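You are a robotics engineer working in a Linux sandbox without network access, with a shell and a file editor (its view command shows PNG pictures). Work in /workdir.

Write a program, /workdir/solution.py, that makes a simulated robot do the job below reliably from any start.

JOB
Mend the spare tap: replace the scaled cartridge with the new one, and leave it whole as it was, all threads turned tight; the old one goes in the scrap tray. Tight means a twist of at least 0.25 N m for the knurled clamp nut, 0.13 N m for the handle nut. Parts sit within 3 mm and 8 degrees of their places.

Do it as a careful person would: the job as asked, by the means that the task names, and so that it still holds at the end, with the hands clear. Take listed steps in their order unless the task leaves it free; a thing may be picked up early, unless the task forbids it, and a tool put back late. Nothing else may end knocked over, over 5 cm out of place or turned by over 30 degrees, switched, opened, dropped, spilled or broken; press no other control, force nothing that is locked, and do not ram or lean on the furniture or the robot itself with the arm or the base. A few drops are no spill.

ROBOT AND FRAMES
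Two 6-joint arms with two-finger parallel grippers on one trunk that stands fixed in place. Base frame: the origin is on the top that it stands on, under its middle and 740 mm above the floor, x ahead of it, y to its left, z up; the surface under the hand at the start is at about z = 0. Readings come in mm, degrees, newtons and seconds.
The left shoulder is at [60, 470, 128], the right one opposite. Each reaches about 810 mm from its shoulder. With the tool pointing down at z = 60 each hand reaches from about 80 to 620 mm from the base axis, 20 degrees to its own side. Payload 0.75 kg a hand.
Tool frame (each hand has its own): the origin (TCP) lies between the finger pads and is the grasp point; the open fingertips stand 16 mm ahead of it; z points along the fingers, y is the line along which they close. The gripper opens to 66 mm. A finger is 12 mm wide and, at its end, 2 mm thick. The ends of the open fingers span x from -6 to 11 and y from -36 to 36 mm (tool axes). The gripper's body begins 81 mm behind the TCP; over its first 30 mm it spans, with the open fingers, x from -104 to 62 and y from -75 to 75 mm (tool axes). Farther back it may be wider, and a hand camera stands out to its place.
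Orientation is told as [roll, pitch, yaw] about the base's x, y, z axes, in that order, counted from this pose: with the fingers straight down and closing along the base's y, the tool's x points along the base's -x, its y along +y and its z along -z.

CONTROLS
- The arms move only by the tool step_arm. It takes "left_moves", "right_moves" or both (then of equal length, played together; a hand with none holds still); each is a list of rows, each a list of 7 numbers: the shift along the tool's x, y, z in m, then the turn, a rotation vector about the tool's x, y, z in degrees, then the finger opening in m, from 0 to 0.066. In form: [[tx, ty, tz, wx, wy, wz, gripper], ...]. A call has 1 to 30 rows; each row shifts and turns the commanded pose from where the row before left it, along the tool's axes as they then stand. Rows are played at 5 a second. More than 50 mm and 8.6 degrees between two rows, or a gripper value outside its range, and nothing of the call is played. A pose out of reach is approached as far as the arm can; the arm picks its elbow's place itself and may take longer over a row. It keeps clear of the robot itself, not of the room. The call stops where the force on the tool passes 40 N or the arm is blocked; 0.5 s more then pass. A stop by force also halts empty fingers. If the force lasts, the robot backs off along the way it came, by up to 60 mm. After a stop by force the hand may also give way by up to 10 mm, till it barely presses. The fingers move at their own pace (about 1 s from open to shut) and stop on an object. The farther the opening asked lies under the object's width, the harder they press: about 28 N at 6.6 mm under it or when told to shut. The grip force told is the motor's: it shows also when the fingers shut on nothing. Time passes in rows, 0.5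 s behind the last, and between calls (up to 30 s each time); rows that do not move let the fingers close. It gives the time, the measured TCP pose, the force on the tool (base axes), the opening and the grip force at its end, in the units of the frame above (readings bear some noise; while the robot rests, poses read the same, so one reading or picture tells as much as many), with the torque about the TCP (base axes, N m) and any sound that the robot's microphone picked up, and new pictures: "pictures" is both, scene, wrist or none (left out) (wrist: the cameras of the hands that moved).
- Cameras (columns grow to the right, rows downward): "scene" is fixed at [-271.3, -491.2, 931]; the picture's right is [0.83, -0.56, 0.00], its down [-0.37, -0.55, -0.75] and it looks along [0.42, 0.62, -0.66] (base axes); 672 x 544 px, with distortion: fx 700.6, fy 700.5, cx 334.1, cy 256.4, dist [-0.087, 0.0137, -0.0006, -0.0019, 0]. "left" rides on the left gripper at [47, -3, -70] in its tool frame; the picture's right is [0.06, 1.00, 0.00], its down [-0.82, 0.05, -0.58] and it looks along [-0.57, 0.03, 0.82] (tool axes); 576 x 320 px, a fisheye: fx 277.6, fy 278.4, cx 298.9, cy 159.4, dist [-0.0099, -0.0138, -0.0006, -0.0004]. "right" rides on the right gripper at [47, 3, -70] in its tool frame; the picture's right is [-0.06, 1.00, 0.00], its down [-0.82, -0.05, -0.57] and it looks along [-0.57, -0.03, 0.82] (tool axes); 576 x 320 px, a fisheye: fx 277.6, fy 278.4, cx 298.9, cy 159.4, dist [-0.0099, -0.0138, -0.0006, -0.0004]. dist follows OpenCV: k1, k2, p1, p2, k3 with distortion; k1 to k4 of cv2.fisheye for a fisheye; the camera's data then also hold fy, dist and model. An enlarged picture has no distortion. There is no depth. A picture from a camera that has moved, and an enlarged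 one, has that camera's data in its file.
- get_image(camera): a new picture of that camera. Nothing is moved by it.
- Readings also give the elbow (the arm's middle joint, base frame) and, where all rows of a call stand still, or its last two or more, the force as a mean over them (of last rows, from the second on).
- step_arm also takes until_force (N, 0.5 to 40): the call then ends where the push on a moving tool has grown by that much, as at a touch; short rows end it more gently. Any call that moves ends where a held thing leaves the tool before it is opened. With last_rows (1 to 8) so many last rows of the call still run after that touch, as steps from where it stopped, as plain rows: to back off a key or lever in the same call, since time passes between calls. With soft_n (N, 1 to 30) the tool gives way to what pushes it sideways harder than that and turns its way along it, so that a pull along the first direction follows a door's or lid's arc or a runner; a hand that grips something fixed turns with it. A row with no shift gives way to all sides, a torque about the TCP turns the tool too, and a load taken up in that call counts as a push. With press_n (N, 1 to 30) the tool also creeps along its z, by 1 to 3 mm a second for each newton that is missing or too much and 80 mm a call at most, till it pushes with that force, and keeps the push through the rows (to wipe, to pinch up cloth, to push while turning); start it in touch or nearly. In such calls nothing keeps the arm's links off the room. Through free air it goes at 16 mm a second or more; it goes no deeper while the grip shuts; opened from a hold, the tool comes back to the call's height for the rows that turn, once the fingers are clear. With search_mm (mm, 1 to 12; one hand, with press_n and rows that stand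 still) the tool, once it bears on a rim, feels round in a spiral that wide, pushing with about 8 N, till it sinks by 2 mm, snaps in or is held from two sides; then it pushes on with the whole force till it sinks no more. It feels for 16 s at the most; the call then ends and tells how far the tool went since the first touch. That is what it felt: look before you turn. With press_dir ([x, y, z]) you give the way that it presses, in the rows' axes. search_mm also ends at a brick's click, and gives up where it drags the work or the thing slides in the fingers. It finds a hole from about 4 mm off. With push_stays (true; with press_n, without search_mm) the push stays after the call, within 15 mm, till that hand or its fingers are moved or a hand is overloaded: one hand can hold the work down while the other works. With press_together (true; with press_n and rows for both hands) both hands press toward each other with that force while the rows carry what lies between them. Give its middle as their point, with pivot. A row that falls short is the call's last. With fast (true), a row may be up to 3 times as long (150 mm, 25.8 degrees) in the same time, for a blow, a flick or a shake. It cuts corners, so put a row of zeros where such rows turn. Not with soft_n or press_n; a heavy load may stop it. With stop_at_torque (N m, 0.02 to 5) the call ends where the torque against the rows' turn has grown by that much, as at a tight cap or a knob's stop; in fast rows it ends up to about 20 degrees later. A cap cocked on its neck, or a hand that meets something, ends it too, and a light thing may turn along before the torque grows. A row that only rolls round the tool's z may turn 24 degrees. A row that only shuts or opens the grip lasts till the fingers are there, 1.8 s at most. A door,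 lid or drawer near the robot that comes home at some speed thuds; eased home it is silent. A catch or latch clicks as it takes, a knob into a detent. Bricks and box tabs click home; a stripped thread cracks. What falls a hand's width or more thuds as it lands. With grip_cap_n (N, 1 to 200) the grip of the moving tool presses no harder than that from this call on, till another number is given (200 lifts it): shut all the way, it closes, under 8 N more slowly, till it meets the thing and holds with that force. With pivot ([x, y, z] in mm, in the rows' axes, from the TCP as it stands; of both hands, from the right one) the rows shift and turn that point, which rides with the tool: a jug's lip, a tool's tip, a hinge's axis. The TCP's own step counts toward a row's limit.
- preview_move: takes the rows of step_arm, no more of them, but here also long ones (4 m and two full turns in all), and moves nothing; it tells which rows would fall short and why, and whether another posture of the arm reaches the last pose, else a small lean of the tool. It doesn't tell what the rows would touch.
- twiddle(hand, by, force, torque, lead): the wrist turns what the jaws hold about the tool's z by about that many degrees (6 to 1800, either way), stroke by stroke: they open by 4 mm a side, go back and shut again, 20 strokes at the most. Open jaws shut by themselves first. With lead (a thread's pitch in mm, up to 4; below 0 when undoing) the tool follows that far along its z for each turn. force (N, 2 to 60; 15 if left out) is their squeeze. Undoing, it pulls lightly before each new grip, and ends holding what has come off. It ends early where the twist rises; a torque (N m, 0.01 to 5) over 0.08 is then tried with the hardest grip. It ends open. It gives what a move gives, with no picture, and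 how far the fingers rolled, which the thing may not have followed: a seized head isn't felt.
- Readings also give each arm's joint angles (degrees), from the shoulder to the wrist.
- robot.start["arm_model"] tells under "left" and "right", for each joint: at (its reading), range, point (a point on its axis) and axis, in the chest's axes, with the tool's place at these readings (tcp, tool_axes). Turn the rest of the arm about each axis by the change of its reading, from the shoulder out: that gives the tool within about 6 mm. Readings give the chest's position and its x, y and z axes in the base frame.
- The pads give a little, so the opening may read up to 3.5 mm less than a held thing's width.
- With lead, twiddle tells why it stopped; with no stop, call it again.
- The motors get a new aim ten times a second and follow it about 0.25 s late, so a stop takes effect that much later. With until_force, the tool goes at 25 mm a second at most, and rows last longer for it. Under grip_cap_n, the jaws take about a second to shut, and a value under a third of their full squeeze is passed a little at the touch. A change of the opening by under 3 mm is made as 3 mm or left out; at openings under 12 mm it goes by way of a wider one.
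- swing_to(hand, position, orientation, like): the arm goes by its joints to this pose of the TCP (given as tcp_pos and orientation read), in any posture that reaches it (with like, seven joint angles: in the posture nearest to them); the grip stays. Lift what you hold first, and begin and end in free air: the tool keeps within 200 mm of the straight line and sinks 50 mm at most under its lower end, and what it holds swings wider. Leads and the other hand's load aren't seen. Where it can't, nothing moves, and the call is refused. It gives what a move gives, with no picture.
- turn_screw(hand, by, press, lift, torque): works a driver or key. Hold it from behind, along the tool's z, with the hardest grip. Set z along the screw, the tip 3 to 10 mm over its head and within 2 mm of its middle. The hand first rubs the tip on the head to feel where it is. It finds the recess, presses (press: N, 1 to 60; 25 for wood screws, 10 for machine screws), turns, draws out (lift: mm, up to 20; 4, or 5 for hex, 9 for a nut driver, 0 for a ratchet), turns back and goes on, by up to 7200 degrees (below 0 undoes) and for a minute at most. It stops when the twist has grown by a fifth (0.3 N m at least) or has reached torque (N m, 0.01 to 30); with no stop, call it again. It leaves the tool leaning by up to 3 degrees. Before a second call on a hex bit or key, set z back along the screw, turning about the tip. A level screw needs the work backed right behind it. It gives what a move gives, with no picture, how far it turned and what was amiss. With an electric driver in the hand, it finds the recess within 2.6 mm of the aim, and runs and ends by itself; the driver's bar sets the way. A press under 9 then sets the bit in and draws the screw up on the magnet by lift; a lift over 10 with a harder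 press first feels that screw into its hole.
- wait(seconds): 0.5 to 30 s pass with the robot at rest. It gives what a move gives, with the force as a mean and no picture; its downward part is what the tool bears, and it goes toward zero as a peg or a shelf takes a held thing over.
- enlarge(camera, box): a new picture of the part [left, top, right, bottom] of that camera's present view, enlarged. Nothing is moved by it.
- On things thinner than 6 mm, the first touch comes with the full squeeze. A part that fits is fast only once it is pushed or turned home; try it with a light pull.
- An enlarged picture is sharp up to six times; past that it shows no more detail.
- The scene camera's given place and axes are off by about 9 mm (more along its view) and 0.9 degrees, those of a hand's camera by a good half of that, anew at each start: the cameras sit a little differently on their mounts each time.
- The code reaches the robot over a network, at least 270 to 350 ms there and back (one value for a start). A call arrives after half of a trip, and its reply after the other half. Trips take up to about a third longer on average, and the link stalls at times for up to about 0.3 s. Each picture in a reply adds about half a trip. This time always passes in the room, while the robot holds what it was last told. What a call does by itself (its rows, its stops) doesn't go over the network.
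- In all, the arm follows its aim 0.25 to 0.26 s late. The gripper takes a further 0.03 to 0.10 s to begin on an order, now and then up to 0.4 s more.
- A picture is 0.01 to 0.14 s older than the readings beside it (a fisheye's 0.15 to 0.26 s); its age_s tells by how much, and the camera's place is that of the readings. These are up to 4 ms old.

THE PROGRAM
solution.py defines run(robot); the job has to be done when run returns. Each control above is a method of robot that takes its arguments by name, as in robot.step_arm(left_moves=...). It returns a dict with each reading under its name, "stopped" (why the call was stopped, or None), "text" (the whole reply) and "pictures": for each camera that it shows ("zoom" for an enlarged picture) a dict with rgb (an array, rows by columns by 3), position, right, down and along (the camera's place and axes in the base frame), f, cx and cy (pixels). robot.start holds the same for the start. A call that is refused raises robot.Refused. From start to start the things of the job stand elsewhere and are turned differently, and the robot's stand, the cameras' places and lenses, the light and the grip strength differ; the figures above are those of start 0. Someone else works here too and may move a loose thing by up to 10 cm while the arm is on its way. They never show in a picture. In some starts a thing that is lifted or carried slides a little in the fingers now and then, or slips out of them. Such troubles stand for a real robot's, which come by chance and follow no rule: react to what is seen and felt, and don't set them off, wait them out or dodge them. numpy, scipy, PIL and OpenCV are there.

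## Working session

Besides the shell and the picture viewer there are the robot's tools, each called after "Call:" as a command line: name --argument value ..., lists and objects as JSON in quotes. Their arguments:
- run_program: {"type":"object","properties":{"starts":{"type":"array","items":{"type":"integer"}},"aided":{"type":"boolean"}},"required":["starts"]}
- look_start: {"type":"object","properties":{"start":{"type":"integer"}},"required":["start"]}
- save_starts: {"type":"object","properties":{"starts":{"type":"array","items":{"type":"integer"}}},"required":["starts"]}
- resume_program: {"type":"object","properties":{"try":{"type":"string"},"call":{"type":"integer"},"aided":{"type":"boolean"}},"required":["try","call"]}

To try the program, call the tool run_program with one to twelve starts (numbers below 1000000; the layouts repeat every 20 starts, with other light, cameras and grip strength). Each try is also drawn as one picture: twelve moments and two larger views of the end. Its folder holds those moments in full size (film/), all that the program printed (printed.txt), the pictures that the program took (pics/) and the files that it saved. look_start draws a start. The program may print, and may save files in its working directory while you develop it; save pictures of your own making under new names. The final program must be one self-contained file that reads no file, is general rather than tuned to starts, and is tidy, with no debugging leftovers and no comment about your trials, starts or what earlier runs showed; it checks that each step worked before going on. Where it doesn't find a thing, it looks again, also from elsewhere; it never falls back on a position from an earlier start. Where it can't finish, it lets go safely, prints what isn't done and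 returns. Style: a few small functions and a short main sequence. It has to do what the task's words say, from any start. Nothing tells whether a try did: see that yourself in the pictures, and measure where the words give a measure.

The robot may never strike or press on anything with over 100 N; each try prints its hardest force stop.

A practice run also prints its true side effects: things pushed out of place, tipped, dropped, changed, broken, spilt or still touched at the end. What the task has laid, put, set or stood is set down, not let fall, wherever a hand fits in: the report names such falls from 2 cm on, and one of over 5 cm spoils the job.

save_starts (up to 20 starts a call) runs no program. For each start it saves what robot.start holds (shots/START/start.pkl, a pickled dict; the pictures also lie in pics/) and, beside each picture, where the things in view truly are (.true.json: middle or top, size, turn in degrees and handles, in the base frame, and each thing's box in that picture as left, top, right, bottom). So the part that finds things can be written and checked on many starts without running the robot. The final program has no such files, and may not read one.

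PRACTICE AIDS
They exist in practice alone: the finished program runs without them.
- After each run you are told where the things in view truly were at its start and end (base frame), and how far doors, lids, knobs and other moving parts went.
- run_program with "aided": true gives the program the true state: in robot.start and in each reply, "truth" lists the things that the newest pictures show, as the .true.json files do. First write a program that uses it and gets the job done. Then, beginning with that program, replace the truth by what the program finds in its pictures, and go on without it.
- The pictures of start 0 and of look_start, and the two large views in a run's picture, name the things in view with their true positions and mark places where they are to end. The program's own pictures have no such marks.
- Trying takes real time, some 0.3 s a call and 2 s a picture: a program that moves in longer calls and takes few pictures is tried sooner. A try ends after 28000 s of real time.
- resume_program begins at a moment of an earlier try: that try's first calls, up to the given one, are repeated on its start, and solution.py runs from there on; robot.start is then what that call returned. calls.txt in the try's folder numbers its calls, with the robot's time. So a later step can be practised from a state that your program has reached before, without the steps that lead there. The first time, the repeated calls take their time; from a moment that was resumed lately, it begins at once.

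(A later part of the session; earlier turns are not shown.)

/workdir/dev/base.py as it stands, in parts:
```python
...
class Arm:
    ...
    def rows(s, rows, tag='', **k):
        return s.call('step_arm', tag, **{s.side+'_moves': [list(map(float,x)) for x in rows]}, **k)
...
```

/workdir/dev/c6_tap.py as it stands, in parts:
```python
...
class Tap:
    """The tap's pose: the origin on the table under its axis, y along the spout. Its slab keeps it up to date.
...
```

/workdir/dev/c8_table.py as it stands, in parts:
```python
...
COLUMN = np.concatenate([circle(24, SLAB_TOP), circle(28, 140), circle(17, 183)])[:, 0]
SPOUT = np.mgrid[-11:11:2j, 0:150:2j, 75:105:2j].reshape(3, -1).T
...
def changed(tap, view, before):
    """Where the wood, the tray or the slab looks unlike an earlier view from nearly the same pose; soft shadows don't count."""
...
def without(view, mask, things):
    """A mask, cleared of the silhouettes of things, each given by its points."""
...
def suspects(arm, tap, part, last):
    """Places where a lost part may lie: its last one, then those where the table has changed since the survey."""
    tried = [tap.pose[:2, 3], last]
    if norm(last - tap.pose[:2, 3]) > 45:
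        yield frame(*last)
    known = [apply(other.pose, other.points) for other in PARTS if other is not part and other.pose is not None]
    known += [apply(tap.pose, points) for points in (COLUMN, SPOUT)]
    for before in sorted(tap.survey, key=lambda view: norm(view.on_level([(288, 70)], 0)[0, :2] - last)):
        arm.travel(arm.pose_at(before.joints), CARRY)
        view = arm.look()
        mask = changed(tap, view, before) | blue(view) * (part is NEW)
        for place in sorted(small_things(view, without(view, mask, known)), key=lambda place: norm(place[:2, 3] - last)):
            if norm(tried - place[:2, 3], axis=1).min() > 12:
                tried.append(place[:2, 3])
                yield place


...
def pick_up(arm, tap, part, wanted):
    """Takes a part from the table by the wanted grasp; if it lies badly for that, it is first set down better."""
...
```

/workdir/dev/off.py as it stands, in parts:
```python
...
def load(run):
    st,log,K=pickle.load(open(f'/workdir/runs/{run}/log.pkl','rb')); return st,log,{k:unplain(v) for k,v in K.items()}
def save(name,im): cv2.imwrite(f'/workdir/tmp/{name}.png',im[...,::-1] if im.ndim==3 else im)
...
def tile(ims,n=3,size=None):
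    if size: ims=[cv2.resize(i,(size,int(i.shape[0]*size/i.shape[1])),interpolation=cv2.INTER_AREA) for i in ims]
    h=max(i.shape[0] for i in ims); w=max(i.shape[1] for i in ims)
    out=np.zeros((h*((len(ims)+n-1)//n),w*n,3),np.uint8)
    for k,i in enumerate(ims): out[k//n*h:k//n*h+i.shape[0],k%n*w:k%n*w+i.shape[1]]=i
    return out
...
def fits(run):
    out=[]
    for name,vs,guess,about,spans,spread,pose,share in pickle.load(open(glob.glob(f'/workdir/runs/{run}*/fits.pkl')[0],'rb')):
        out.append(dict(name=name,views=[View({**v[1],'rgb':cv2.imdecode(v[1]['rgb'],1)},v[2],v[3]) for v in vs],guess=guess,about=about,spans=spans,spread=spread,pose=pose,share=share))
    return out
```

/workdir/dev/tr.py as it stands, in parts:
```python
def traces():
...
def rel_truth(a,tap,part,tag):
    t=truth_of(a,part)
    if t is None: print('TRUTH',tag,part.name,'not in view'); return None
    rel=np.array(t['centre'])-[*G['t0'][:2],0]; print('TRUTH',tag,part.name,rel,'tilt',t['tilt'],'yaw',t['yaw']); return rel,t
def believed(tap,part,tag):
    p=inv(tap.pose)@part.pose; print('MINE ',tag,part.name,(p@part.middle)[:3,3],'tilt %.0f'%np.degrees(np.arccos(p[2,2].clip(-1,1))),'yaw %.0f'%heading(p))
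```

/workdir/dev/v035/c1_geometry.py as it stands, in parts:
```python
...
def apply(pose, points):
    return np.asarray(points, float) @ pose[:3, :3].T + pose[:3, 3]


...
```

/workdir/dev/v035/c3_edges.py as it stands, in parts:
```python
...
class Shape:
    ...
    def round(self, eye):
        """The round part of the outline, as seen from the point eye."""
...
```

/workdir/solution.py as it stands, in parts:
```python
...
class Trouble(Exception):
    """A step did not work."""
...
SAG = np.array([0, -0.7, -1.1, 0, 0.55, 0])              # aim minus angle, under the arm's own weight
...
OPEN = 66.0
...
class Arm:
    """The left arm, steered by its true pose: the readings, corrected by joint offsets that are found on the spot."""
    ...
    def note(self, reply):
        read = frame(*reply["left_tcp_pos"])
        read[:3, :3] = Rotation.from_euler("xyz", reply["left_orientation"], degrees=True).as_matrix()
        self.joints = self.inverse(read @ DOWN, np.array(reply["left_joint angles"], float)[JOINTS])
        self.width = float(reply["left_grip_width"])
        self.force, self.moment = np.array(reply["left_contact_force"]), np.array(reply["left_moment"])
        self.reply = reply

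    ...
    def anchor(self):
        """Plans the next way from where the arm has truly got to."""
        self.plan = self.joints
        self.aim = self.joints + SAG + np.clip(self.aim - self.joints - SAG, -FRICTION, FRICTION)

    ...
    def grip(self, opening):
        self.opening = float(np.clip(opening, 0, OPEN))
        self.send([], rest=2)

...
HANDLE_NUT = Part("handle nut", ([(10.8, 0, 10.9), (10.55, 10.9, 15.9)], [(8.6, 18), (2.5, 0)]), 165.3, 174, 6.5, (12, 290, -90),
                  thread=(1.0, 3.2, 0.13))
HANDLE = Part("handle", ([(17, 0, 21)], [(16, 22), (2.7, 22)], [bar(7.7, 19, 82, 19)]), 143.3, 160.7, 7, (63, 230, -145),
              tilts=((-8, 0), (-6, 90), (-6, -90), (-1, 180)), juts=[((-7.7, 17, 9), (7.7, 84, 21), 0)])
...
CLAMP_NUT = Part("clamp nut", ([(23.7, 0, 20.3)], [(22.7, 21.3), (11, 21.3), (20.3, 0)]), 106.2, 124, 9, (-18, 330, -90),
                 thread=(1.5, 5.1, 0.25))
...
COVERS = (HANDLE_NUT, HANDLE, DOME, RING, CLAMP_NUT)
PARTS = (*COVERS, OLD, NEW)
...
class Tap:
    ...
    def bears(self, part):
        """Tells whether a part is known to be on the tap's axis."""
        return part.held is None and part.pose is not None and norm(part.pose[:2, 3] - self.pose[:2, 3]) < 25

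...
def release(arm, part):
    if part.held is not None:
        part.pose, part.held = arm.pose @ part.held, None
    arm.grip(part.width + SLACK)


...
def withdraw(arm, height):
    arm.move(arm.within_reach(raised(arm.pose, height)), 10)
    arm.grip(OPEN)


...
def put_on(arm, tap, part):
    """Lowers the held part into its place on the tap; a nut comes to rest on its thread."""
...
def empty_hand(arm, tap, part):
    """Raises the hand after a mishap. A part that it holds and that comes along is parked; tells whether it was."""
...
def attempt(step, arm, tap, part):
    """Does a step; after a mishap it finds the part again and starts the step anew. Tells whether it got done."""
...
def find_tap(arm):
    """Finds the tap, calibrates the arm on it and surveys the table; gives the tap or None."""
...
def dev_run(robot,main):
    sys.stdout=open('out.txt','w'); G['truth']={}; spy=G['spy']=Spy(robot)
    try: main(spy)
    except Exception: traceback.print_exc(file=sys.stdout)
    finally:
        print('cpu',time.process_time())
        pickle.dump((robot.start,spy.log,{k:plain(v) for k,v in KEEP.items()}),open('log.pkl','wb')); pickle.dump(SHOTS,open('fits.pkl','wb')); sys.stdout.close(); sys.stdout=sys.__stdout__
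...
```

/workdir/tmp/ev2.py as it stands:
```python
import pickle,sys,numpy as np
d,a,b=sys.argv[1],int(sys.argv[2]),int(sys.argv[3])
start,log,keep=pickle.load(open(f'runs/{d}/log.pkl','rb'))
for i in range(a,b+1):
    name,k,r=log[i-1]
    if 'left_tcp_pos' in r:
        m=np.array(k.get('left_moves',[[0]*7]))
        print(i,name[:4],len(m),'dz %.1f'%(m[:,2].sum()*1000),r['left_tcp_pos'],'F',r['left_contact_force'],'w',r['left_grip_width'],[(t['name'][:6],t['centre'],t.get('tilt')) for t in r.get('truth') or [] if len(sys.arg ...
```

View /workdir/tmp/a.png

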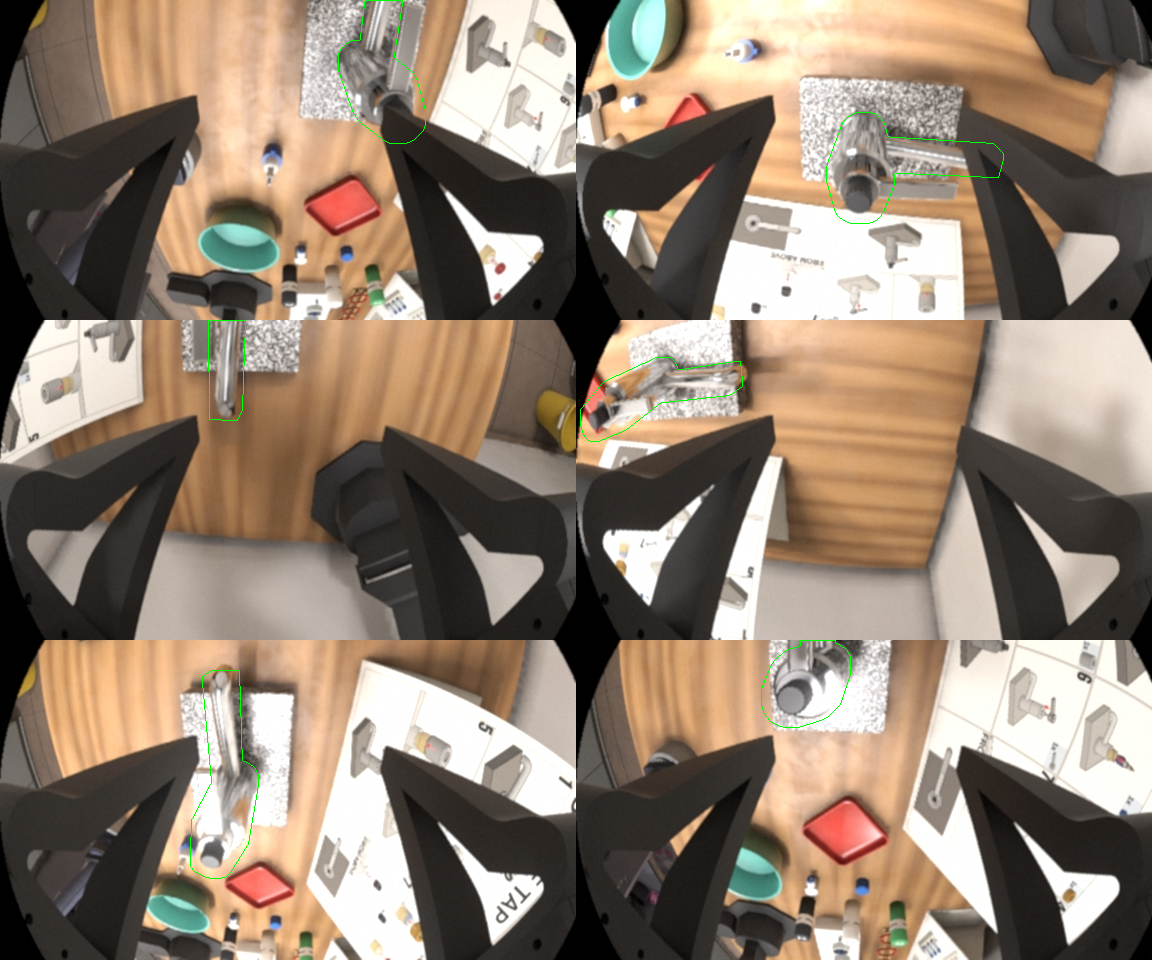

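```bash
cd /workdir; python3 - <<'E'
def sub(p,a,b,n=1):
    s=open(p).read(); assert s.count(a)>=1,(p,a); open(p,'w').write(s.replace(a,b) if n==0 else s.replace(a,b,n))
sub('dev/c8_table.py','for points in (COLUMN, SPOUT)]','for points in (COLUMN, SPOUT, HANDLE.points + [0, 0, HANDLE.seat])]')
E
cat >> dev/tr.py <<'E'
def force_drops(robot,chance,budget):
    """chance(part, start pose, shift) -> probability of a forced drop in this call"""
    rng=np.random.default_rng(int(abs(robot.start['left_tcp_pos'][0]*10+robot.start['left_tcp_pos'][2]*1000))+G.get('seed',0))
    send=Arm.send
    def send2(a,rows,rest):
        part=next((p for p in PARTS if p.held is not None),None)
        if part is not None and a.opening==0 and len(rows)>=3 and budget.get(part,0)>0:
            shift=a.pose[:3,:3]@(np.array(rows)[:,:3].sum(0)*1000)
            if norm(shift)>25 and rng.random()<chance(part,a.pose,shift):
                budget[part]-=1; k=int(rng.integers(1,len(rows)))
                send(a,rows[:k],1); print('DROP',part.name,'tool at',(inv(G['tap'].pose)@a.pose)[:3,3],'n',a.robot.n)
                a.robot.step_arm(left_moves=[[0,0,0,0,0,0,0.066]]*3); a.robot.wait(seconds=3)
                if a.pose[2,3]<120: a.robot.step_arm(left_moves=[[0,0,-0.03,0,0,0,0.066]]*2)
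                a.note(a.robot.wait(seconds=1)); a.opening=OPEN; a.aim=a.joints+SAG; a.anchor()
                rel_truth(a,G['tap'],part,'fell')
                raise Trouble('forced drop')
        return send(a,rows,rest)
    Arm.send=send2
    se=search
    def search2(a,tap,part):
        pose=se(a,tap,part); old,part.pose=part.pose,pose; believed(tap,part,'found'); rel_truth(a,tap,part,'found'); part.pose=old; return pose
    globals()['search']=search2
    ft=find_tap
    def find_tap2(a):
        G['t0']=np.array([t for t in robot.start['truth'] if t['name']=='handle nut'][0]['centre']); G['tap']=ft(a); return G['tap']
    globals()['find_tap']=find_tap2
E
cat > dev/e12.py <<'E'

def main(robot):
    traces(); budget={}
    force_drops(robot,lambda part,pose,shift: 0.6 if norm(shift[:2])>25 else 0.2 if pose[2,3]+max(0,shift[2])>200 else 0.05,budget)
    a=Arm(robot); tap=find_tap(a)
    def lay(a,tap,part):
        if not tap.bears(part): pick_up(a,tap,part,part.grasp); put_on(a,tap,part)
        withdraw(a,215-a.pose[2,3])
    attempt(remove,a,tap,HANDLE_NUT)
    for part in COVERS[1:]:
        ok=True
        for k in range({HANDLE:2,CLAMP_NUT:2}.get(part,0)):
            for step in (remove,lay):
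                budget[part]=1
                ok=ok and attempt(step,a,tap,part); print('RESULT',part.name,step.__name__,ok)
        budget[part]=0
        if not ok:
            try: empty_hand(a,tap,part)
            except Trouble as e: print('Mishap',e); release(a,part); a.grip(OPEN)
        if part is not CLAMP_NUT and not attempt(remove,a,tap,part): break
    print('DONE')
def run(robot): dev_run(robot,main)
E
cat dev/mk.sh; cat dev/dr.sh; sh dev/mk.sh e12; python3 -c "
import ast;ast.parse(open('solution.py').read())"
```

```text
#!/bin/sh
cd /workdir; cat $(ls dev/c[0-9]*_*.py | LC_ALL=C sort) dev/dbg.py dev/tr.py dev/$1.py > solution.py
#!/bin/sh
cd /workdir; for d in runs/${1}_*/; do echo "== $d"; grep -E "^DROP|^TRUTH|^MINE|^Mishap|recognise|seen_on_tap|Error|^  # " ${d}out.txt | grep -vE "heard: (pop|snap|thud)'\]" | sed -E 's/ n [0-9]+ t [0-9]+//; s/recognise ([a-z ]+) \[[^]]*\] -> \(\[[^]]*\], /recognise \1 (/; s/  +/ /g' | cut -c1-${2:-110}; done
```

Call:
run_program --starts '[24,30,33,34]' --aided true

```text
start 24: the program ran to its end; ended at 2640 s after 1047 calls; force stops 0; side effects: none; picture: runs/036_start24/film.png
truly, at the start (base frame, mm): new cartridge middle [154.0, 23.0, 41.0], turned -43.0 degrees; tap handle middle [270.0, 187.0, 154.0], turned -180.0 degrees; dome cover middle [270.0, 152.0, 117.0], turned 180.0 degrees; handle nut middle [270.0, 153.0, 174.0], turned -180.0 degrees; scrap top [299.0, -78.0, 4.0], turned 133.0 degrees; sediment cartridge middle [305.0, -332.0, 50.0], turned -90.0 degrees; leaflet middle [539.0, 229.0, 133.0], turned -92.0 degrees; water filter base middle [270.0, -568.0, 34.0], turned -90.0 degrees; carbon cartridge middle [205.0, -332.0, 50.0], turned -90.0 degrees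; mineral cartridge middle [405.0, -332.0, 50.0], turned -90.0 degrees; housing seal middle [405.0, -477.0, 19.0], turned -90.0 degrees; housing seal middle [405.0, -567.0, 19.0], turned -90.0 degrees; seal rest middle [405.0, -567.0, 8.0], turned -90.0 degrees; leaflet middle [576.0, -567.0, 133.0], turned -90.0 degrees; housing seal middle [405.0, -658.0, 19.0], turned -90.0 degrees; spare tap body middle [270.0, 193.0, 58.0], turned 180.0 degrees
truly, at the end (base frame, mm):

start 30: the program ran to its end; ended at 3712 s after 1857 calls; force stops 0; side effects: none; picture: runs/036_start30/film.png
truly, at the start (base frame, mm): new cartridge middle [228.0, 84.0, 41.0], turned -152.0 degrees; tap handle middle [320.0, 237.0, 154.0], turned -180.0 degrees; dome cover middle [320.0, 202.0, 117.0], turned 180.0 degrees; handle nut middle [320.0, 203.0, 174.0], turned -180.0 degrees; scrap top [367.0, 1.0, 4.0], turned 32.0 degrees; spare tap body middle [320.0, 243.0, 58.0], turned 180.0 degrees; water filter base middle [320.0, -518.0, 34.0], turned -90.0 degrees; carbon cartridge middle [255.0, -282.0, 50.0], turned -90.0 degrees; sediment cartridge middle [355.0, -282.0, 50.0], turned -90.0 degrees; leaflet middle [572.0, 171.0, 133.0], turned -93.0 degrees; housing seal middle [455.0, -427.0, 19.0], turned -90.0 degrees; housing seal middle [455.0, -517.0, 19.0], turned -90.0 degrees; seal rest middle [455.0, -517.0, 8.0], turned -90.0 degrees; mineral cartridge middle [455.0, -282.0, 50.0], turned -90.0 degrees; housing seal middle [455.0, -607.0, 19.0], turned -90.0 degrees; leaflet middle [626.0, -517.0, 133.0], turned -90.0 degrees
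truly, at the end (base frame, mm): new cartridge middle [228.0, 84.0, 41.0], turned -152.0 degrees; stop ring middle [307.0, 447.0, 5.0], turned 91.0 degrees; tap handle middle [368.0, 279.0, 41.0], turned 179.0 degrees; knurled clamp nut middle [191.0, 203.0, 24.0], turned 90.0 degrees; dome cover middle [373.0, 532.0, 25.0], turned 90.0 degrees; handle nut middle [335.0, 492.0, 9.0], turned -96.0 degrees; scaled cartridge middle [320.0, 205.0, 133.0], turned -180.0 degrees; scrap top [367.0, 1.0, 4.0], turned 32.0 degrees; spare tap body middle [320.0, 243.0, 58.0], turned -180.0 degrees; water filter base middle [320.0, -518.0, 34.0], turned -90.0 degrees; carbon cartridge middle [255.0, -282.0, 50.0], turned -90.0 degrees; sediment cartridge middle [355.0, -282.0, 50.0], turned -90.0 degrees; housing seal middle [455.0, -427.0, 19.0], turned -90.0 degrees; housing seal middle [455.0, -517.0, 19.0], turned -90.0 degrees; seal rest middle [455.0, -517.0, 8.0], turned -90.0 degrees; mineral cartridge middle [455.0, -282.0, 50.0], turned -90.0 degrees

start 33: the program ran to its end; ended at 2645 s after 1088 calls; force stops 3, the hardest at 52 N; side effects: tp nut was dropped, not set down; picture: runs/036_start33/film.png
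truly, at the start (base frame, mm): new cartridge middle [165.0, -1.0, 41.0], turned 175.0 degrees; tap handle middle [270.0, 187.0, 154.0], turned -180.0 degrees; dome cover middle [270.0, 152.0, 117.0], turned 180.0 degrees; handle nut middle [270.0, 153.0, 174.0], turned -180.0 degrees; scrap top [292.0, -111.0, 4.0], turned 130.0 degrees; sediment cartridge middle [305.0, -332.0, 50.0], turned -90.0 degrees; spare tap body middle [270.0, 193.0, 58.0], turned 180.0 degrees; water filter base middle [270.0, -568.0, 34.0], turned -90.0 degrees; carbon cartridge middle [205.0, -332.0, 50.0], turned -90.0 degrees; mineral cartridge middle [405.0, -332.0, 50.0], turned -90.0 degrees; housing seal middle [405.0, -477.0, 19.0], turned -90.0 degrees; leaflet middle [499.0, 102.0, 133.0], turned -95.0 degrees; housing seal middle [405.0, -567.0, 19.0], turned -90.0 degrees; seal rest middle [405.0, -567.0, 8.0], turned -90.0 degrees; leaflet middle [576.0, -567.0, 133.0], turned -90.0 degrees; housing seal middle [405.0, -658.0, 19.0], turned -90.0 degrees
truly, at the end (base frame, mm): new cartridge middle [165.0, -1.0, 41.0], turned 175.0 degrees; stop ring middle [253.0, 398.0, 5.0], turned 91.0 degrees; tap handle middle [287.0, 464.0, 10.0], turned -10.0 degrees; knurled clamp nut middle [157.0, 184.0, 11.0], turned -119.0 degrees; dome cover middle [140.0, 132.0, 25.0], turned 169.0 degrees; handle nut middle [258.0, 445.0, 9.0], turned -83.0 degrees; scaled cartridge middle [270.0, 155.0, 133.0], turned -180.0 degrees; scrap top [292.0, -111.0, 4.0], turned 130.0 degrees; spare tap body middle [270.0, 193.0, 58.0], turned -180.0 degrees; sediment cartridge middle [305.0, -332.0, 50.0], turned -90.0 degrees; water filter base middle [270.0, -568.0, 34.0], turned -90.0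 degrees; carbon cartridge middle [205.0, -332.0, 50.0], turned -90.0 degrees; mineral cartridge middle [405.0, -332.0, 50.0], turned -90.0 degrees; housing seal middle [405.0, -477.0, 19.0], turned -90.0 degrees; housing seal middle [405.0, -567.0, 19.0], turned -90.0 degrees; seal rest middle [405.0, -567.0, 8.0], turned -90.0 degrees

start 34: the program ran to its end; ended at 3885 s after 1128 calls; force stops 0; side effects: none; picture: runs/036_start34/film.png
truly, at the start (base frame, mm): new cartridge middle [148.0, 34.0, 41.0], turned 169.0 degrees; tap handle middle [270.0, 237.0, 154.0], turned -180.0 degrees; dome cover middle [270.0, 202.0, 117.0], turned 180.0 degrees; handle nut middle [270.0, 203.0, 174.0], turned -180.0 degrees; scrap top [285.0, 8.0, 4.0], turned -88.0 degrees; leaflet middle [505.0, 258.0, 133.0], turned -80.0 degrees; water filter base middle [270.0, -518.0, 34.0], turned -90.0 degrees; spare tap body middle [270.0, 243.0, 58.0], turned 180.0 degrees; housing seal middle [405.0, -427.0, 19.0], turned -90.0 degrees; housing seal middle [405.0, -517.0, 19.0], turned -90.0 degrees; sediment cartridge middle [305.0, -282.0, 50.0], turned -90.0 degrees; seal rest middle [405.0, -517.0, 8.0], turned -90.0 degrees; carbon cartridge middle [205.0, -282.0, 50.0], turned -90.0 degrees; mineral cartridge middle [405.0, -282.0, 50.0], turned -90.0 degrees; housing seal middle [405.0, -607.0, 19.0], turned -90.0 degrees; leaflet middle [576.0, -517.0, 133.0], turned -90.0 degrees
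truly, at the end (base frame, mm): new cartridge middle [148.0, 34.0, 41.0], turned 169.0 degrees; stop ring middle [253.0, 446.0, 5.0], turned 90.0 degrees; tap handle middle [331.0, 531.0, 55.0], turned 76.0 degrees; knurled clamp nut middle [269.0, 204.0, 121.0], turned -7.0 degrees; dome cover middle [315.0, 533.0, 25.0], turned 91.0 degrees; handle nut middle [282.0, 493.0, 9.0], turned -85.0 degrees; scaled cartridge middle [270.0, 207.0, 133.0], turned -179.0 degrees; scrap top [285.0, 8.0, 4.0], turned -88.0 degrees; spare tap body middle [268.0, 245.0, 58.0], turned -178.0 degrees; leaflet middle [505.0, 258.0, 133.0], turned -80.0 degrees; scrap tray middle [285.0, 8.0, 11.0], turned -88.0 degrees; water filter base middle [270.0, -518.0, 34.0], turned -90.0 degrees; housing seal middle [405.0, -427.0, 19.0], turned -90.0 degrees; housing seal middle [405.0, -517.0, 19.0], turned -90.0 degrees; sediment cartridge middle [305.0, -282.0, 50.0], turned -90.0 degrees; seal rest middle [405.0, -517.0, 8.0], turned -90.0 degrees
```

```bash
cd /workdir; cat > dev/dr.sh <<'E'
#!/bin/sh
cd /workdir; for d in runs/${1}*/; do echo "== $d"; grep -E "^DROP|^TRUTH|^MINE|^Mishap|^RESULT|recognise|Error|^  # " ${d}out.txt | grep -vE "heard: (pop|snap|thud)'\]|forced drop|TRUTH found" | sed -E 's/ t [0-9]+$//; s/.*recognise .*, (0\.[0-9]+)\) n ([0-9]+)/~\1@\2/; s/  +/ /g; s/; the commanded pose is now the measured one//; s/\. /  /g' | cut -c1-${2:-110} | awk '/^~/{printf "%s ",$0; r=1; next} {if(r)print ""; r=0; print}' | uniq; done
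E
sh dev/dr.sh 036_start24; sh dev/dr.sh 036_start30
```

```text
== runs/036_start24/
DROP handle tool at [ 39.25 77.61 227.17] n 161
TRUTH fell handle [ 56  127  32.] tilt 36 yaw 157.0
~0.38@175 ~0.37@183 ~0.36@189 ~0.04@200 ~0.46@206 
MINE found handle [ -3.43 -199.39 13.64] tilt 86 yaw -48
RESULT handle remove True
Mishap: the handle lies where the hand cannot take it.
~0.43@217 ~0.32@236 ~0.36@247 ~0.35@253 ~0.38@262 ~0.41@270 
MINE found handle [ -1.77 -197.96 14.36] tilt 90 yaw 136
Mishap: the handle lies where the hand cannot take it.
~0.53@281 
MINE found handle [ -1.29 -197.46 13.98] tilt 89 yaw 135
Mishap: the handle lies where the hand cannot take it.
~0.45@292 
MINE found handle [ 0.99 -196.12 12.86] tilt 89 yaw 135
Mishap: the handle lies where the hand cannot take it.
~0.38@303 ~0.25@322 ~0.37@333 ~0.38@339 ~0.39@348 
Mishap: the handle was not found.
~0.41@360 ~0.20@375 ~0.28@382 ~0.36@392 ~0.35@398 ~0.38@407 
Mishap: the handle was not found.
RESULT handle lay False
RESULT handle remove False
RESULT handle lay False
DROP clamp nut tool at [ -0.87 -0.06 199.01] n 522
TRUTH fell clamp nut [ 0  0  121.] tilt 0 yaw 17.0
MINE found clamp nut [ -0.04 -0.17 122.35] tilt 0 yaw 0
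RESULT clamp nut remove True
DROP clamp nut tool at [ 44.73 136.62 225.83] n 578
TRUTH fell clamp nut [ 45  190  11.] tilt 180 yaw -85.0
~0.41@592 ~0.66@600 
MINE found clamp nut [ 45  189.74 13.18] tilt 179 yaw 1
~0.62@645 
MINE found clamp nut [-133.13 -3.78 12.04] tilt 179 yaw 1
Mishap: the clamp nut is not where it was.
~0.01@661 ~0.84@669 
MINE found clamp nut [-217.14 22.53 12.67] tilt 179 yaw 1
~0.50@711 
MINE found clamp nut [-134.87 -10.08 25.36] tilt 90 yaw 146
Mishap: the clamp nut does not go on.
RESULT clamp nut lay False
RESULT clamp nut remove False
RESULT clamp nut lay False
== runs/036_start30/
DROP handle tool at [ 25.75 48.98 228.67] n 141
TRUTH fell handle [45  77  41.] tilt 8 yaw 178.0
~0.57@160 ~0.54@168 
MINE found handle [44.37 75.85 42.51] tilt 9 yaw -1
RESULT handle remove True
Mishap: the handle lies where the hand cannot take it.
~0.61@204 
MINE found handle [43.9 75.9 43.3] tilt 8 yaw -2
Mishap: the handle lies where the hand cannot take it.
~0.60@221 
MINE found handle [45.26 75.38 42.71] tilt 9 yaw -4
Mishap: the handle lies where the hand cannot take it.
~0.66@238 
MINE found handle [44.28 75.66 43.17] tilt 8 yaw -3
Mishap: the handle lies where the hand cannot take it.
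~0.62@255 
MINE found handle [44.26 75.57 43.08] tilt 9 yaw -2
Mishap: the handle lies where the hand cannot take it.
~0.53@272 ~0.42@280 ~0.39@286 
MINE found handle [45.59 75.6 43.1 ] tilt 8 yaw -5
Mishap: the handle lies where the hand cannot take it.
RESULT handle lay False
RESULT handle remove False
RESULT handle lay False
DROP clamp nut tool at [ 1.24 0.17 182.39] n 433
TRUTH fell clamp nut [ 0  0  121.] tilt 0 yaw 18.0
MINE found clamp nut [ -0.47 -0.33 123.18] tilt 0 yaw 0
RESULT clamp nut remove True
DROP clamp nut tool at [ 11.58 24.69 226  ] n 494
TRUTH fell clamp nut [138  58  11.] tilt 180 yaw 79.0
~0.35@515 ~0.55@521 
MINE found clamp nut [137.46 58.91 11.39] tilt 180 yaw -0
~0.77@562 
MINE found clamp nut [-130.16 -0.14 13.31] tilt 179 yaw -0
~0.55@602 
MINE found clamp nut [-127.75 -8.68 26.82] tilt 90 yaw -3
~0.61@646 
MINE found clamp nut [-128.27 0.18 25.16] tilt 90 yaw -0
~0.46@679 
MINE found clamp nut [-128.38 0.4 25.13] tilt 90 yaw -0
~0.55@712 
MINE found clamp nut [-127.86 3.12 25.66] tilt 90 yaw -1
~0.57@752 
MINE found clamp nut [-128.12 1.03 25.51] tilt 90 yaw 0
~0.50@785 
MINE found clamp nut [-127.85 0.16 25.59] tilt 90 yaw 0
Mishap: the clamp nut could not be taken.
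~0.56@796 
MINE found clamp nut [-127.61 -0.01 25.89] tilt 90 yaw 0
~0.56@831 
MINE found clamp nut [-130.28 1.78 26.46] tilt 90 yaw -0
~0.55@865 
MINE found clamp nut [-128.5 0.13 26.95] tilt 90 yaw -1
~0.58@901 
MINE found clamp nut [-129.2 -0.32 25.39] tilt 90 yaw -0
~0.62@936 
MINE found clamp nut [-129.56 2.17 25.13] tilt 90 yaw 0
~0.56@968 
MINE found clamp nut [-128.09 0.87 25.74] tilt 90 yaw -0
~0.61@1005 
MINE found clamp nut [-127.19 1.12 26.07] tilt 89 yaw 0
~0.57@1040 
MINE found clamp nut [-128.26 1.59 26.07] tilt 90 yaw -0
Mishap: the clamp nut could not be taken.
~0.49@1051 
MINE found clamp nut [-128.32 1.83 25.4 ] tilt 89 yaw -0
~0.53@1090 
MINE found clamp nut [-128.75 1.35 26.23] tilt 90 yaw -0
~0.53@1128 
MINE found clamp nut [-128.43 -0.23 26.15] tilt 90 yaw -0
~0.53@1158 
MINE found clamp nut [-128.4 2.02 26.55] tilt 90 yaw -1
~0.59@1193 
MINE found clamp nut [-128.21 0.43 26.3 ] tilt 90 yaw -0
~0.57@1227 
MINE found clamp nut [-129.11 1.18 26.33] tilt 90 yaw -0
~0.59@1269 
MINE found clamp nut [-128.84 2.13 26.25] tilt 90 yaw -0
~0.56@1307 
MINE found clamp nut [-129.92 4.73 26.88] tilt 90 yaw -0
Mishap: the clamp nut could not be taken.
~0.53@1318 
MINE found clamp nut [-129.28 5.01 26.25] tilt 89 yaw -1
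~0.47@1354 
MINE found clamp nut [-127.82 4.53 26  ] tilt 90 yaw -0
~0.55@1395 
MINE found clamp nut [-129.21 -3.37 26.87] tilt 90 yaw 1
~0.60@1428 
MINE found clamp nut [-128.26 1.76 26.52] tilt 89 yaw -1
~0.56@1463 
MINE found clamp nut [-127.1 5.65 26.76] tilt 90 yaw -0
~0.56@1499 
MINE found clamp nut [-129.66 1.17 25.77] tilt 90 yaw 1
~0.57@1537 
MINE found clamp nut [-128.87 3.57 25.37] tilt 90 yaw -180
Mishap: the clamp nut could not be taken.
~0.62@1581 
MINE found clamp nut [-132.64 1.21 12.89] tilt 179 yaw -0
~0.59@1622 
MINE found clamp nut [-128.38 2.35 26.44] tilt 89 yaw -1
~0.49@1659 
MINE found clamp nut [-127.92 12.06 25.14] tilt 89 yaw 0
~0.53@1699 
MINE found clamp nut [-127.85 -1.27 26.03] tilt 89 yaw -0
~0.60@1735 
MINE found clamp nut [-130.04 -8.37 25.65] tilt 90 yaw -4
~0.56@1765 
MINE found clamp nut [-128.19 -0.44 27.11] tilt 89 yaw -1
~0.49@1808 
MINE found clamp nut [-128.71 0.2 25.25] tilt 90 yaw 0
~0.53@1852 
MINE found clamp nut [-127.94 -0.88 26.49] tilt 89 yaw -1
Mishap: the clamp nut could not be taken.
RESULT clamp nut lay False
RESULT clamp nut remove False
RESULT clamp nut lay False
```

```bash
cd /workdir; sh dev/dr.sh 036_start33; sh dev/dr.sh 036_start34
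```

```text
== runs/036_start33/
DROP handle tool at [ 45.23 256.23 144.56] n 125
TRUTH fell handle [ 26  311  10.] tilt 177 yaw -19.0
~0.14@139 ~0.30@147 ~0.58@151 
MINE found handle [ 22.76 311  10.73] tilt 177 yaw -20
RESULT handle remove True
 # 158 step_arm ['stopped in row 6 (left hand): the force on the tool passed its limit at 50 N (the readings a
Mishap: the arm was stopped (stopped in row 6 (left hand): the force on the tool passed its limit at 50 N (the
~0.38@168 ~0.63@173 
MINE found handle [ 21.89 311.46 10.59] tilt 177 yaw -19
 # 180 step_arm ['stopped in row 5 (left hand): the force on the tool passed its limit at 42 N (the readings a
Mishap: the arm was stopped (stopped in row 5 (left hand): the force on the tool passed its limit at 42 N (the
~0.48@190 
MINE found handle [ 23.62 311.24 11.88] tilt 177 yaw -20
 # 198 step_arm ['stopped in row 6 (left hand): the force on the tool passed its limit at 52 N (the readings a
Mishap: the arm was stopped (stopped in row 6 (left hand): the force on the tool passed its limit at 52 N (the
~0.35@208 ~0.38@216 ~0.30@224 ~0.39@232 
Mishap: the handle was not found.
~0.53@256 
MINE found handle [ 23.55 310.61 12.37] tilt 177 yaw -19
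Mishap: the handle is not where it was.
~0.50@271 
MINE found handle [ 23.43 310.87 12.22] tilt 177 yaw -20
Mishap: the handle is not where it was.
RESULT handle lay False
RESULT handle remove False
RESULT handle lay False
DROP clamp nut tool at [ 23.92 273.9 229.55] n 403
TRUTH fell clamp nut [ 80  224  11.] tilt 180 yaw -169.0
~0.22@417 ~0.65@425 
MINE found clamp nut [ 77.89 225.85 12.88] tilt 179 yaw 0
RESULT clamp nut remove True
DROP clamp nut tool at [-129.3 60.85 142.86] n 451
TRUTH fell clamp nut [-129  61  11.] tilt 180 yaw 129.0
~0.74@465 
MINE found clamp nut [-128.63 60.18 13.74] tilt 179 yaw 0
~0.47@503 
MINE found clamp nut [-131.84 60.37 25.72] tilt 90 yaw 150
Mishap: the clamp nut is not where it was.
~0.69@554 
MINE found clamp nut [-130.74 68.94 13.77] tilt 179 yaw 0
~0.50@595 
MINE found clamp nut [-127.8 68.8 25.5] tilt 90 yaw 149
Mishap: the clamp nut is not where it was.
~0.76@645 
MINE found clamp nut [-130.27 68.79 13.99] tilt 179 yaw 0
~0.48@689 
MINE found clamp nut [-130.38 63.66 26.45] tilt 90 yaw 149
Mishap: the clamp nut is not where it was.
~0.70@737 
MINE found clamp nut [-130.08 68.35 13.69] tilt 179 yaw 0
~0.44@774 ~0.22@782 ~0.49@790 
MINE found clamp nut [-125.62 67.91 25.23] tilt 89 yaw -30
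~0.48@827 
MINE found clamp nut [-124.75 73.87 25.44] tilt 91 yaw 150
 # 843 step_arm ['stopped in row 9 (left hand): the held thing left the tool']
Mishap: the arm was stopped (stopped in row 9 (left hand): the held thing left the tool).
~0.22@853 ~0.91@862 
MINE found clamp nut [-137.22 103.59 12.95] tilt 0 yaw 0
RESULT clamp nut lay True
DROP clamp nut tool at [ 40.11 222.64 228.28] n 957
TRUTH fell clamp nut [ 38  217  11.] tilt 0 yaw 21.0
~0.86@971 
MINE found clamp nut [ 36.42 218.55 13.26] tilt 0 yaw 0
RESULT clamp nut remove True
DROP clamp nut tool at [-126.49 55.81 183.75] n 1025
TRUTH fell clamp nut [-113  31  11.] tilt 0 yaw -119.0
~0.70@1039 
MINE found clamp nut [-112.91 30.43 13.69] tilt 1 yaw 0
Mishap: the clamp nut lies where the hand cannot take it.
~0.62@1050 
MINE found clamp nut [-112.18 30.26 13.06] tilt 1 yaw 0
Mishap: the clamp nut lies where the hand cannot take it.
~0.83@1061 
MINE found clamp nut [-112.65 30.4 14.27] tilt 1 yaw 0
Mishap: the clamp nut lies where the hand cannot take it.
~0.55@1072 
MINE found clamp nut [-112.87 31.1 12.97] tilt 1 yaw 0
Mishap: the clamp nut lies where the hand cannot take it.
~0.65@1083 
MINE found clamp nut [-112.89 30.8 13.65] tilt 0 yaw 0
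Mishap: the clamp nut lies where the hand cannot take it.
RESULT clamp nut lay False
== runs/036_start34/
 # 142 step_arm ['stopped in row 1 (left hand): the held thing left the tool']
Mishap: the arm was stopped (stopped in row 1 (left hand): the held thing left the tool).
~0.18@158 ~0.20@167 ~0.35@176 ~0.32@187 
Mishap: the handle was not found.
~0.13@215 ~0.20@225 ~0.38@234 ~0.31@246 
Mishap: the handle was not found.
~0.12@274 ~0.28@283 ~0.36@292 ~0.33@303 
Mishap: the handle was not found.
~0.19@332 ~0.20@341 ~0.33@347 ~0.05@354 ~0.40@362 ~0.34@373 
Mishap: the handle was not found.
~0.22@402 ~0.21@411 ~0.43@420 ~0.32@431 
MINE found handle [-59.27 -50.25 13.85] tilt 91 yaw 179
RESULT handle remove True
Mishap: the handle lies where the hand cannot take it.
~0.41@459 ~0.32@468 ~0.27@478 ~0.40@486 ~0.13@500 
Mishap: the handle was not found.
~0.40@523 ~0.26@532 ~0.33@543 ~0.09@547 ~0.47@556 ~0.19@570 
MINE found handle [-24.2 -70.13 13.91] tilt 91 yaw -91
Mishap: the handle lies where the hand cannot take it.
~0.53@596 ~0.40@604 ~0.26@613 ~0.36@623 ~0.07@627 ~0.15@641 
MINE found handle [ -9.1 -69.74 13.53] tilt 90 yaw -92
Mishap: the handle lies where the hand cannot take it.
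~0.53@667 ~0.45@676 ~0.37@684 ~0.30@691 ~0.08@697 ~0.29@707 ~0.11@722 
MINE found handle [ -8.8 -69.77 13.38] tilt 91 yaw -92
Mishap: the handle lies where the hand cannot take it.
~0.57@748 ~0.40@756 ~0.30@765 ~0.31@775 ~0.08@779 ~0.13@793 
MINE found handle [ 9.19 -69.82 13.77] tilt 91 yaw -92
Mishap: the handle lies where the hand cannot take it.
RESULT handle lay False
RESULT handle remove False
RESULT handle lay False
RESULT clamp nut remove True
DROP clamp nut tool at [-20.56 329.63 168.83] n 951
TRUTH fell clamp nut [-21  326  11.] tilt 0 yaw -90.0
~0.90@962 
MINE found clamp nut [-21.39 325.95 13.61] tilt 1 yaw -0
RESULT clamp nut lay True
 # 1038 step_arm ['stopped in row 6 (left hand): the held thing left the tool']
Mishap: the arm was stopped (stopped in row 6 (left hand): the held thing left the tool).
MINE found clamp nut [ 0.08 -0.25 122.08] tilt 0 yaw 0
DROP clamp nut tool at [ 48.11 112.44 233.83] n 1063
TRUTH fell clamp nut [ 45  115  44.] tilt 0 yaw 81.0
~0.70@1077 
MINE found clamp nut [ 49.59 112.59 45.98] tilt 1 yaw -2
RESULT clamp nut remove True
RESULT clamp nut lay True
```

```bash
cd /workdir; grep -n -B8 -A16 "# 142" runs/036_start34/out.txt | cut -c1-170 | grep -vE "sediment|carbon|mineral|scrap tray|scaled"; python3 - <<'E'
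exec(open('/workdir/dev/off.py').read())
F=fits('036_start34')
I=[i for i,f in enumerate(F) if f['name']=='handle']; print(I,[round(F[i]['share'],2) for i in I])
save('a',tile([F[i]['views'][0].rgb for i in I[:3]],3,480))
E
```

```text
32- inspect handle nut -> True n 109 t 243
33- sink -> 1.86 n 117 t 254
34-set_down -> None n 121 t 261
35-STATE remove handle nut call 121
36- sight -> [269.55 203.42  -0.17  -0.    -0.02   0.08] n 125 t 270
37- close_on -> None n 135 t 285
38- loosen -> True n 139 t 290
39-take_off -> None n 141 t 294
40:  # 142 step_arm ['stopped in row 1 (left hand): the held thing left the tool; the commanded pose is now the measured one']
41- set_down RAISES Trouble('the arm was stopped (stopped in row 1 (left hand): the held thing left the tool; the commanded pose is now the measured one)') n 142
42-Mishap: the arm was stopped (stopped in row 1 (left hand): the held thing left the tool; the commanded pose is now the measured one).
43-TROUBLE n 142 p [  1.28  -0.64 225.78] tilt [ 0.01 -0.23] yaw 88.3 F [ 0.9 -1.   1.1] M [ 0.2   0.11 -0.02] w 0.0 dz 0.00
44-   truth {'name': 'new cartridge', 'centre': [148.0, 34.0, 41.0], 'yaw': 169.0, 'tilt': 0, 'foot_top_z': [0.0, 81.0]}
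45-   truth {'name': 'tap handle', 'centre': [271.0, 215.0, 161.0], 'yaw': 165.0, 'tilt': 53, 'foot_top_z': [114.0, 209.0]}
46-   truth {'name': 'dome cover', 'centre': [270.0, 203.0, 117.0], 'yaw': 180.0, 'tilt': 0, 'foot_top_z': [92.0, 143.0]}
47-   truth {'name': 'handle nut', 'centre': [282.0, 493.0, 9.0], 'yaw': -85.0, 'tilt': 0, 'foot_top_z': [0.0, 18.0]}
49-   truth {'name': 'spare tap body', 'centre': [270.0, 243.0, 58.0], 'yaw': -180.0, 'tilt': 0, 'foot_top_z': [0.0, 116.0]}
54-STATE trouble1 call 143
55-empty_hand handle -> False n 146 t 301
56-  sight -> [269.12 203.63  -0.04   0.06  -0.02   0.03] n 148 t 303
[4, 5, 6, 7, 8, 9, 10, 11, 12, 13] [np.float32(0.24), np.float32(0.24), np.float32(0.23), np.float32(0.24), np.float32(0.26), np.float32(0.23), np.float32(0.24), np.float32(0.2), np.float32(0.23), np.float32(0.18)]
```

View /workdir/tmp/a.png

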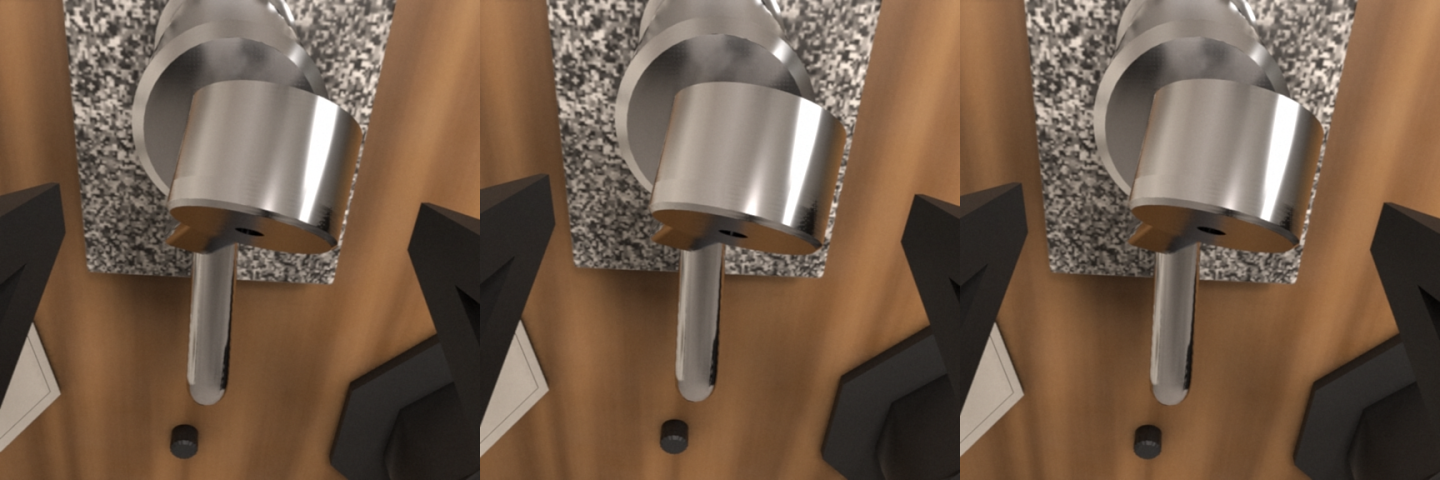

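```bash
cd /workdir; grep -H "^cpu" runs/036_*/out.txt runs/035_start2*/out.txt; nproc; grep -n -B3 -A3 "# 158" runs/036_start33/out.txt | cut -c1-260; python3 tmp/ev2.py 036_start33 152 160 | cut -c1-200;  python3 - <<'E'
import pickle,numpy as np
start,log,keep=pickle.load(open('/workdir/runs/036_start33/log.pkl','rb'))
for i in (157,158,180,198): print(i,log[i-1][2]['left_joint angles'],log[i-1][2]['left_elbow'],log[i-1][2]['left_orientation'],log[i-1][2]['left_moment'])
E
grep -n -B22 "does not go on" runs/036_start24/out.txt | cut -c1-170 | head -40
```

```text
runs/036_start24/out.txt:cpu 1389.325940348
runs/036_start30/out.txt:cpu 982.010683745
runs/036_start33/out.txt:cpu 724.891711668
runs/036_start34/out.txt:cpu 2586.078597544
runs/035_start20/out.txt:cpu 73.528634287
runs/035_start24/out.txt:cpu 606.783049801
runs/035_start26/out.txt:cpu 79.935536595
2
66-RESULT handle remove True
67- way_up -> ([ 279.65  436.51   23.22  -30.69 -176.93    4.07], [-0. -0. -3. -0.  0. 75.], [ 137.6   123.34   22.42   -0.02 -179.91    1.55]) n 152 t 387
68-  fit 6 handle off [ 0.35 -1.9  -0.75  0.38  0.46  0.1 ] share 0.55
69:  # 158 step_arm ['stopped in row 6 (left hand): the force on the tool passed its limit at 50 N (the readings are from after the stop); the commanded pose is now the measured one']
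70-  close_on RAISES Trouble('the arm was stopped (stopped in row 6 (left hand): the force on the tool passed its limit at 50 N (the readings are from after the stop); the commanded pose is now the measured one)') n 158
71- pick_up RAISES Trouble('the arm was stopped (stopped in row 6 (left hand): the force on the tool passed its limit at 50 N (the readings are from after the stop); the commanded pose is now the measured one)') n 158
72-Mishap: the arm was stopped (stopped in row 6 (left hand): the force on the tool passed its limit at 50 N (the readings are from after the stop); the commanded pose is now the measured one).
153 step 30 dz 0.2 [283.1, 434.5, 225.8] F [-1.9, -0.6, -2.4] w 66.0 []
154 step 7 dz 151.9 [288.1, 435.3, 78.8] F [0.0, 0.5, 3.3] w 66.0 []
156 step 2 dz 0.0 [287.8, 435.3, 78.0] F [0.9, 0.4, 2.2] w 47.9 []
157 step 2 dz 3.4 [285.7, 431.8, 75.6] F [1.1, 1.3, 1.7] w 47.9 []
158 step 6 dz 50.5 [284.7, 430.7, 33.8] F [0.7, 0.4, 5.1] w 48.6 []
160 step 2 dz 0.0 [283.9, 430.7, 34.6] F [3.3, -0.6, -2.4] w 47.9 []
157 [6.9, -16.7, 0.0, 138.3, 3.6, 57.7, -92.0] [31.1, 474.0, 431.9] [0.7, -3.1, -97.0] [-0.04, -0.06, 0.0]
158 [7.4, -10.8, 0.0, 142.7, 3.8, 47.5, -91.7] [61.9, 469.8, 434.0] [0.6, -2.9, -96.6] [-0.03, 0.14, 0.05]
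180 [7.9, -10.2, 0.0, 142.1, 2.9, 47.5, -90.8] [64.9, 469.2, 433.8] [0.6, -2.2, -96.7] [0.04, 0.16, 0.01]
198 [8.5, -12.6, 0.0, 144.2, 2.0, 44.7, -88.8] [52.9, 470.9, 434.1] [3.7, -1.6, -95.9] [0.01, 0.21, 0.02]
365- inspect clamp nut -> False n 798 t 2221
366- stir 1 -> None n 799 t 2226
367- sink -> 11.45 n 800 t 2227
368-   fit 29 clamp nut off [-0.01  0.01 -0.09  0.02 -0.45  0.  ] share 0.65
369- inspect clamp nut -> False n 801 t 2227
370- stir 1.50 -> None n 802 t 2232
371- sink -> 11.49 n 802 t 2232
372-   fit 30 clamp nut off [-0.02 -0.   -0.05 -0.02 -0.26  0.  ] share 0.64
373- inspect clamp nut -> False n 803 t 2232
374- stir 2 -> None n 804 t 2237
375- sink -> 11.48 n 804 t 2237
376-   fit 31 clamp nut off [-0.01 -0.   -0.04 -0.03 -0.12  0.  ] share 0.64
377- inspect clamp nut -> False n 805 t 2237
378- stir 2.50 -> None n 806 t 2242
379- sink -> 11.51 n 808 t 2244
380-   fit 32 clamp nut off [-0.01  0.01 -0.   -0.07 -0.2  -0.  ] share 0.64
381- inspect clamp nut -> False n 809 t 2244
382- stir 3 -> None n 810 t 2250
383- sink -> 11.25 n 810 t 2250
384-   fit 33 clamp nut off [-0.06  0.02 -0.26 -0.14 -0.55 -0.  ] share 0.62
385- inspect clamp nut -> False n 811 t 2250
386- stir 3 -> None n 812 t 2255
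387: put_on RAISES Trouble('the clamp nut does not go on') n 812
388:Mishap: the clamp nut does not go on.
--
425- inspect clamp nut -> False n 862 t 2328
426- stir 1 -> None n 863 t 2334
427- sink -> 11.33 n 864 t 2335
428-   fit 41 clamp nut off [-0.03 -0.01  0.01 -0.   -0.31 -0.  ] share 0.62
429- inspect clamp nut -> False n 865 t 2335
430- stir 1.50 -> None n 866 t 2340
431- sink -> 11.37 n 866 t 2340
432-   fit 42 clamp nut off [ 0.01  0.01 -0.08 -0.02 -0.26 -0.  ] share 0.63
433- inspect clamp nut -> False n 867 t 2340
434- stir 2 -> None n 868 t 2345
435- sink -> 11.49 n 868 t 2345
436-   fit 43 clamp nut off [-0.01  0.   -0.03 -0.04 -0.14 -0.  ] share 0.61
437- inspect clamp nut -> False n 869 t 2345
438- stir 2.50 -> None n 870 t 2350
439- sink -> 11.51 n 871 t 2351
```

```bash
cd /workdir; cat > tmp/s9.py <<'E'
exec(open('/workdir/dev/off.py').read())
ims=[]
for r,idx in (('036_start24',(0,1,2)),('036_start34',(0,1,2))):
    st,log,K=load(r)
    tp=K['T0']
    class T:
        pose=tp
        off_slab=Tap.off_slab
    t=T()
    known=[apply(tp,p) for p in (COLUMN,SPOUT,HANDLE.points+[0,0,HANDLE.seat])]
    for i in range(4):
        v,b=K['changed'][i]
        m=without(v,changed(t,v,b),known); im=v.rgb.copy(); im[m>0]=(0,255,0)
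        ims+= [v.rgb if r.endswith('24') else None, im]
save('a',tile([i for i in ims if i is not None],3,500))
E
rm -f tmp/a.png; python3 tmp/s9.py
```

```text
(no output)
```

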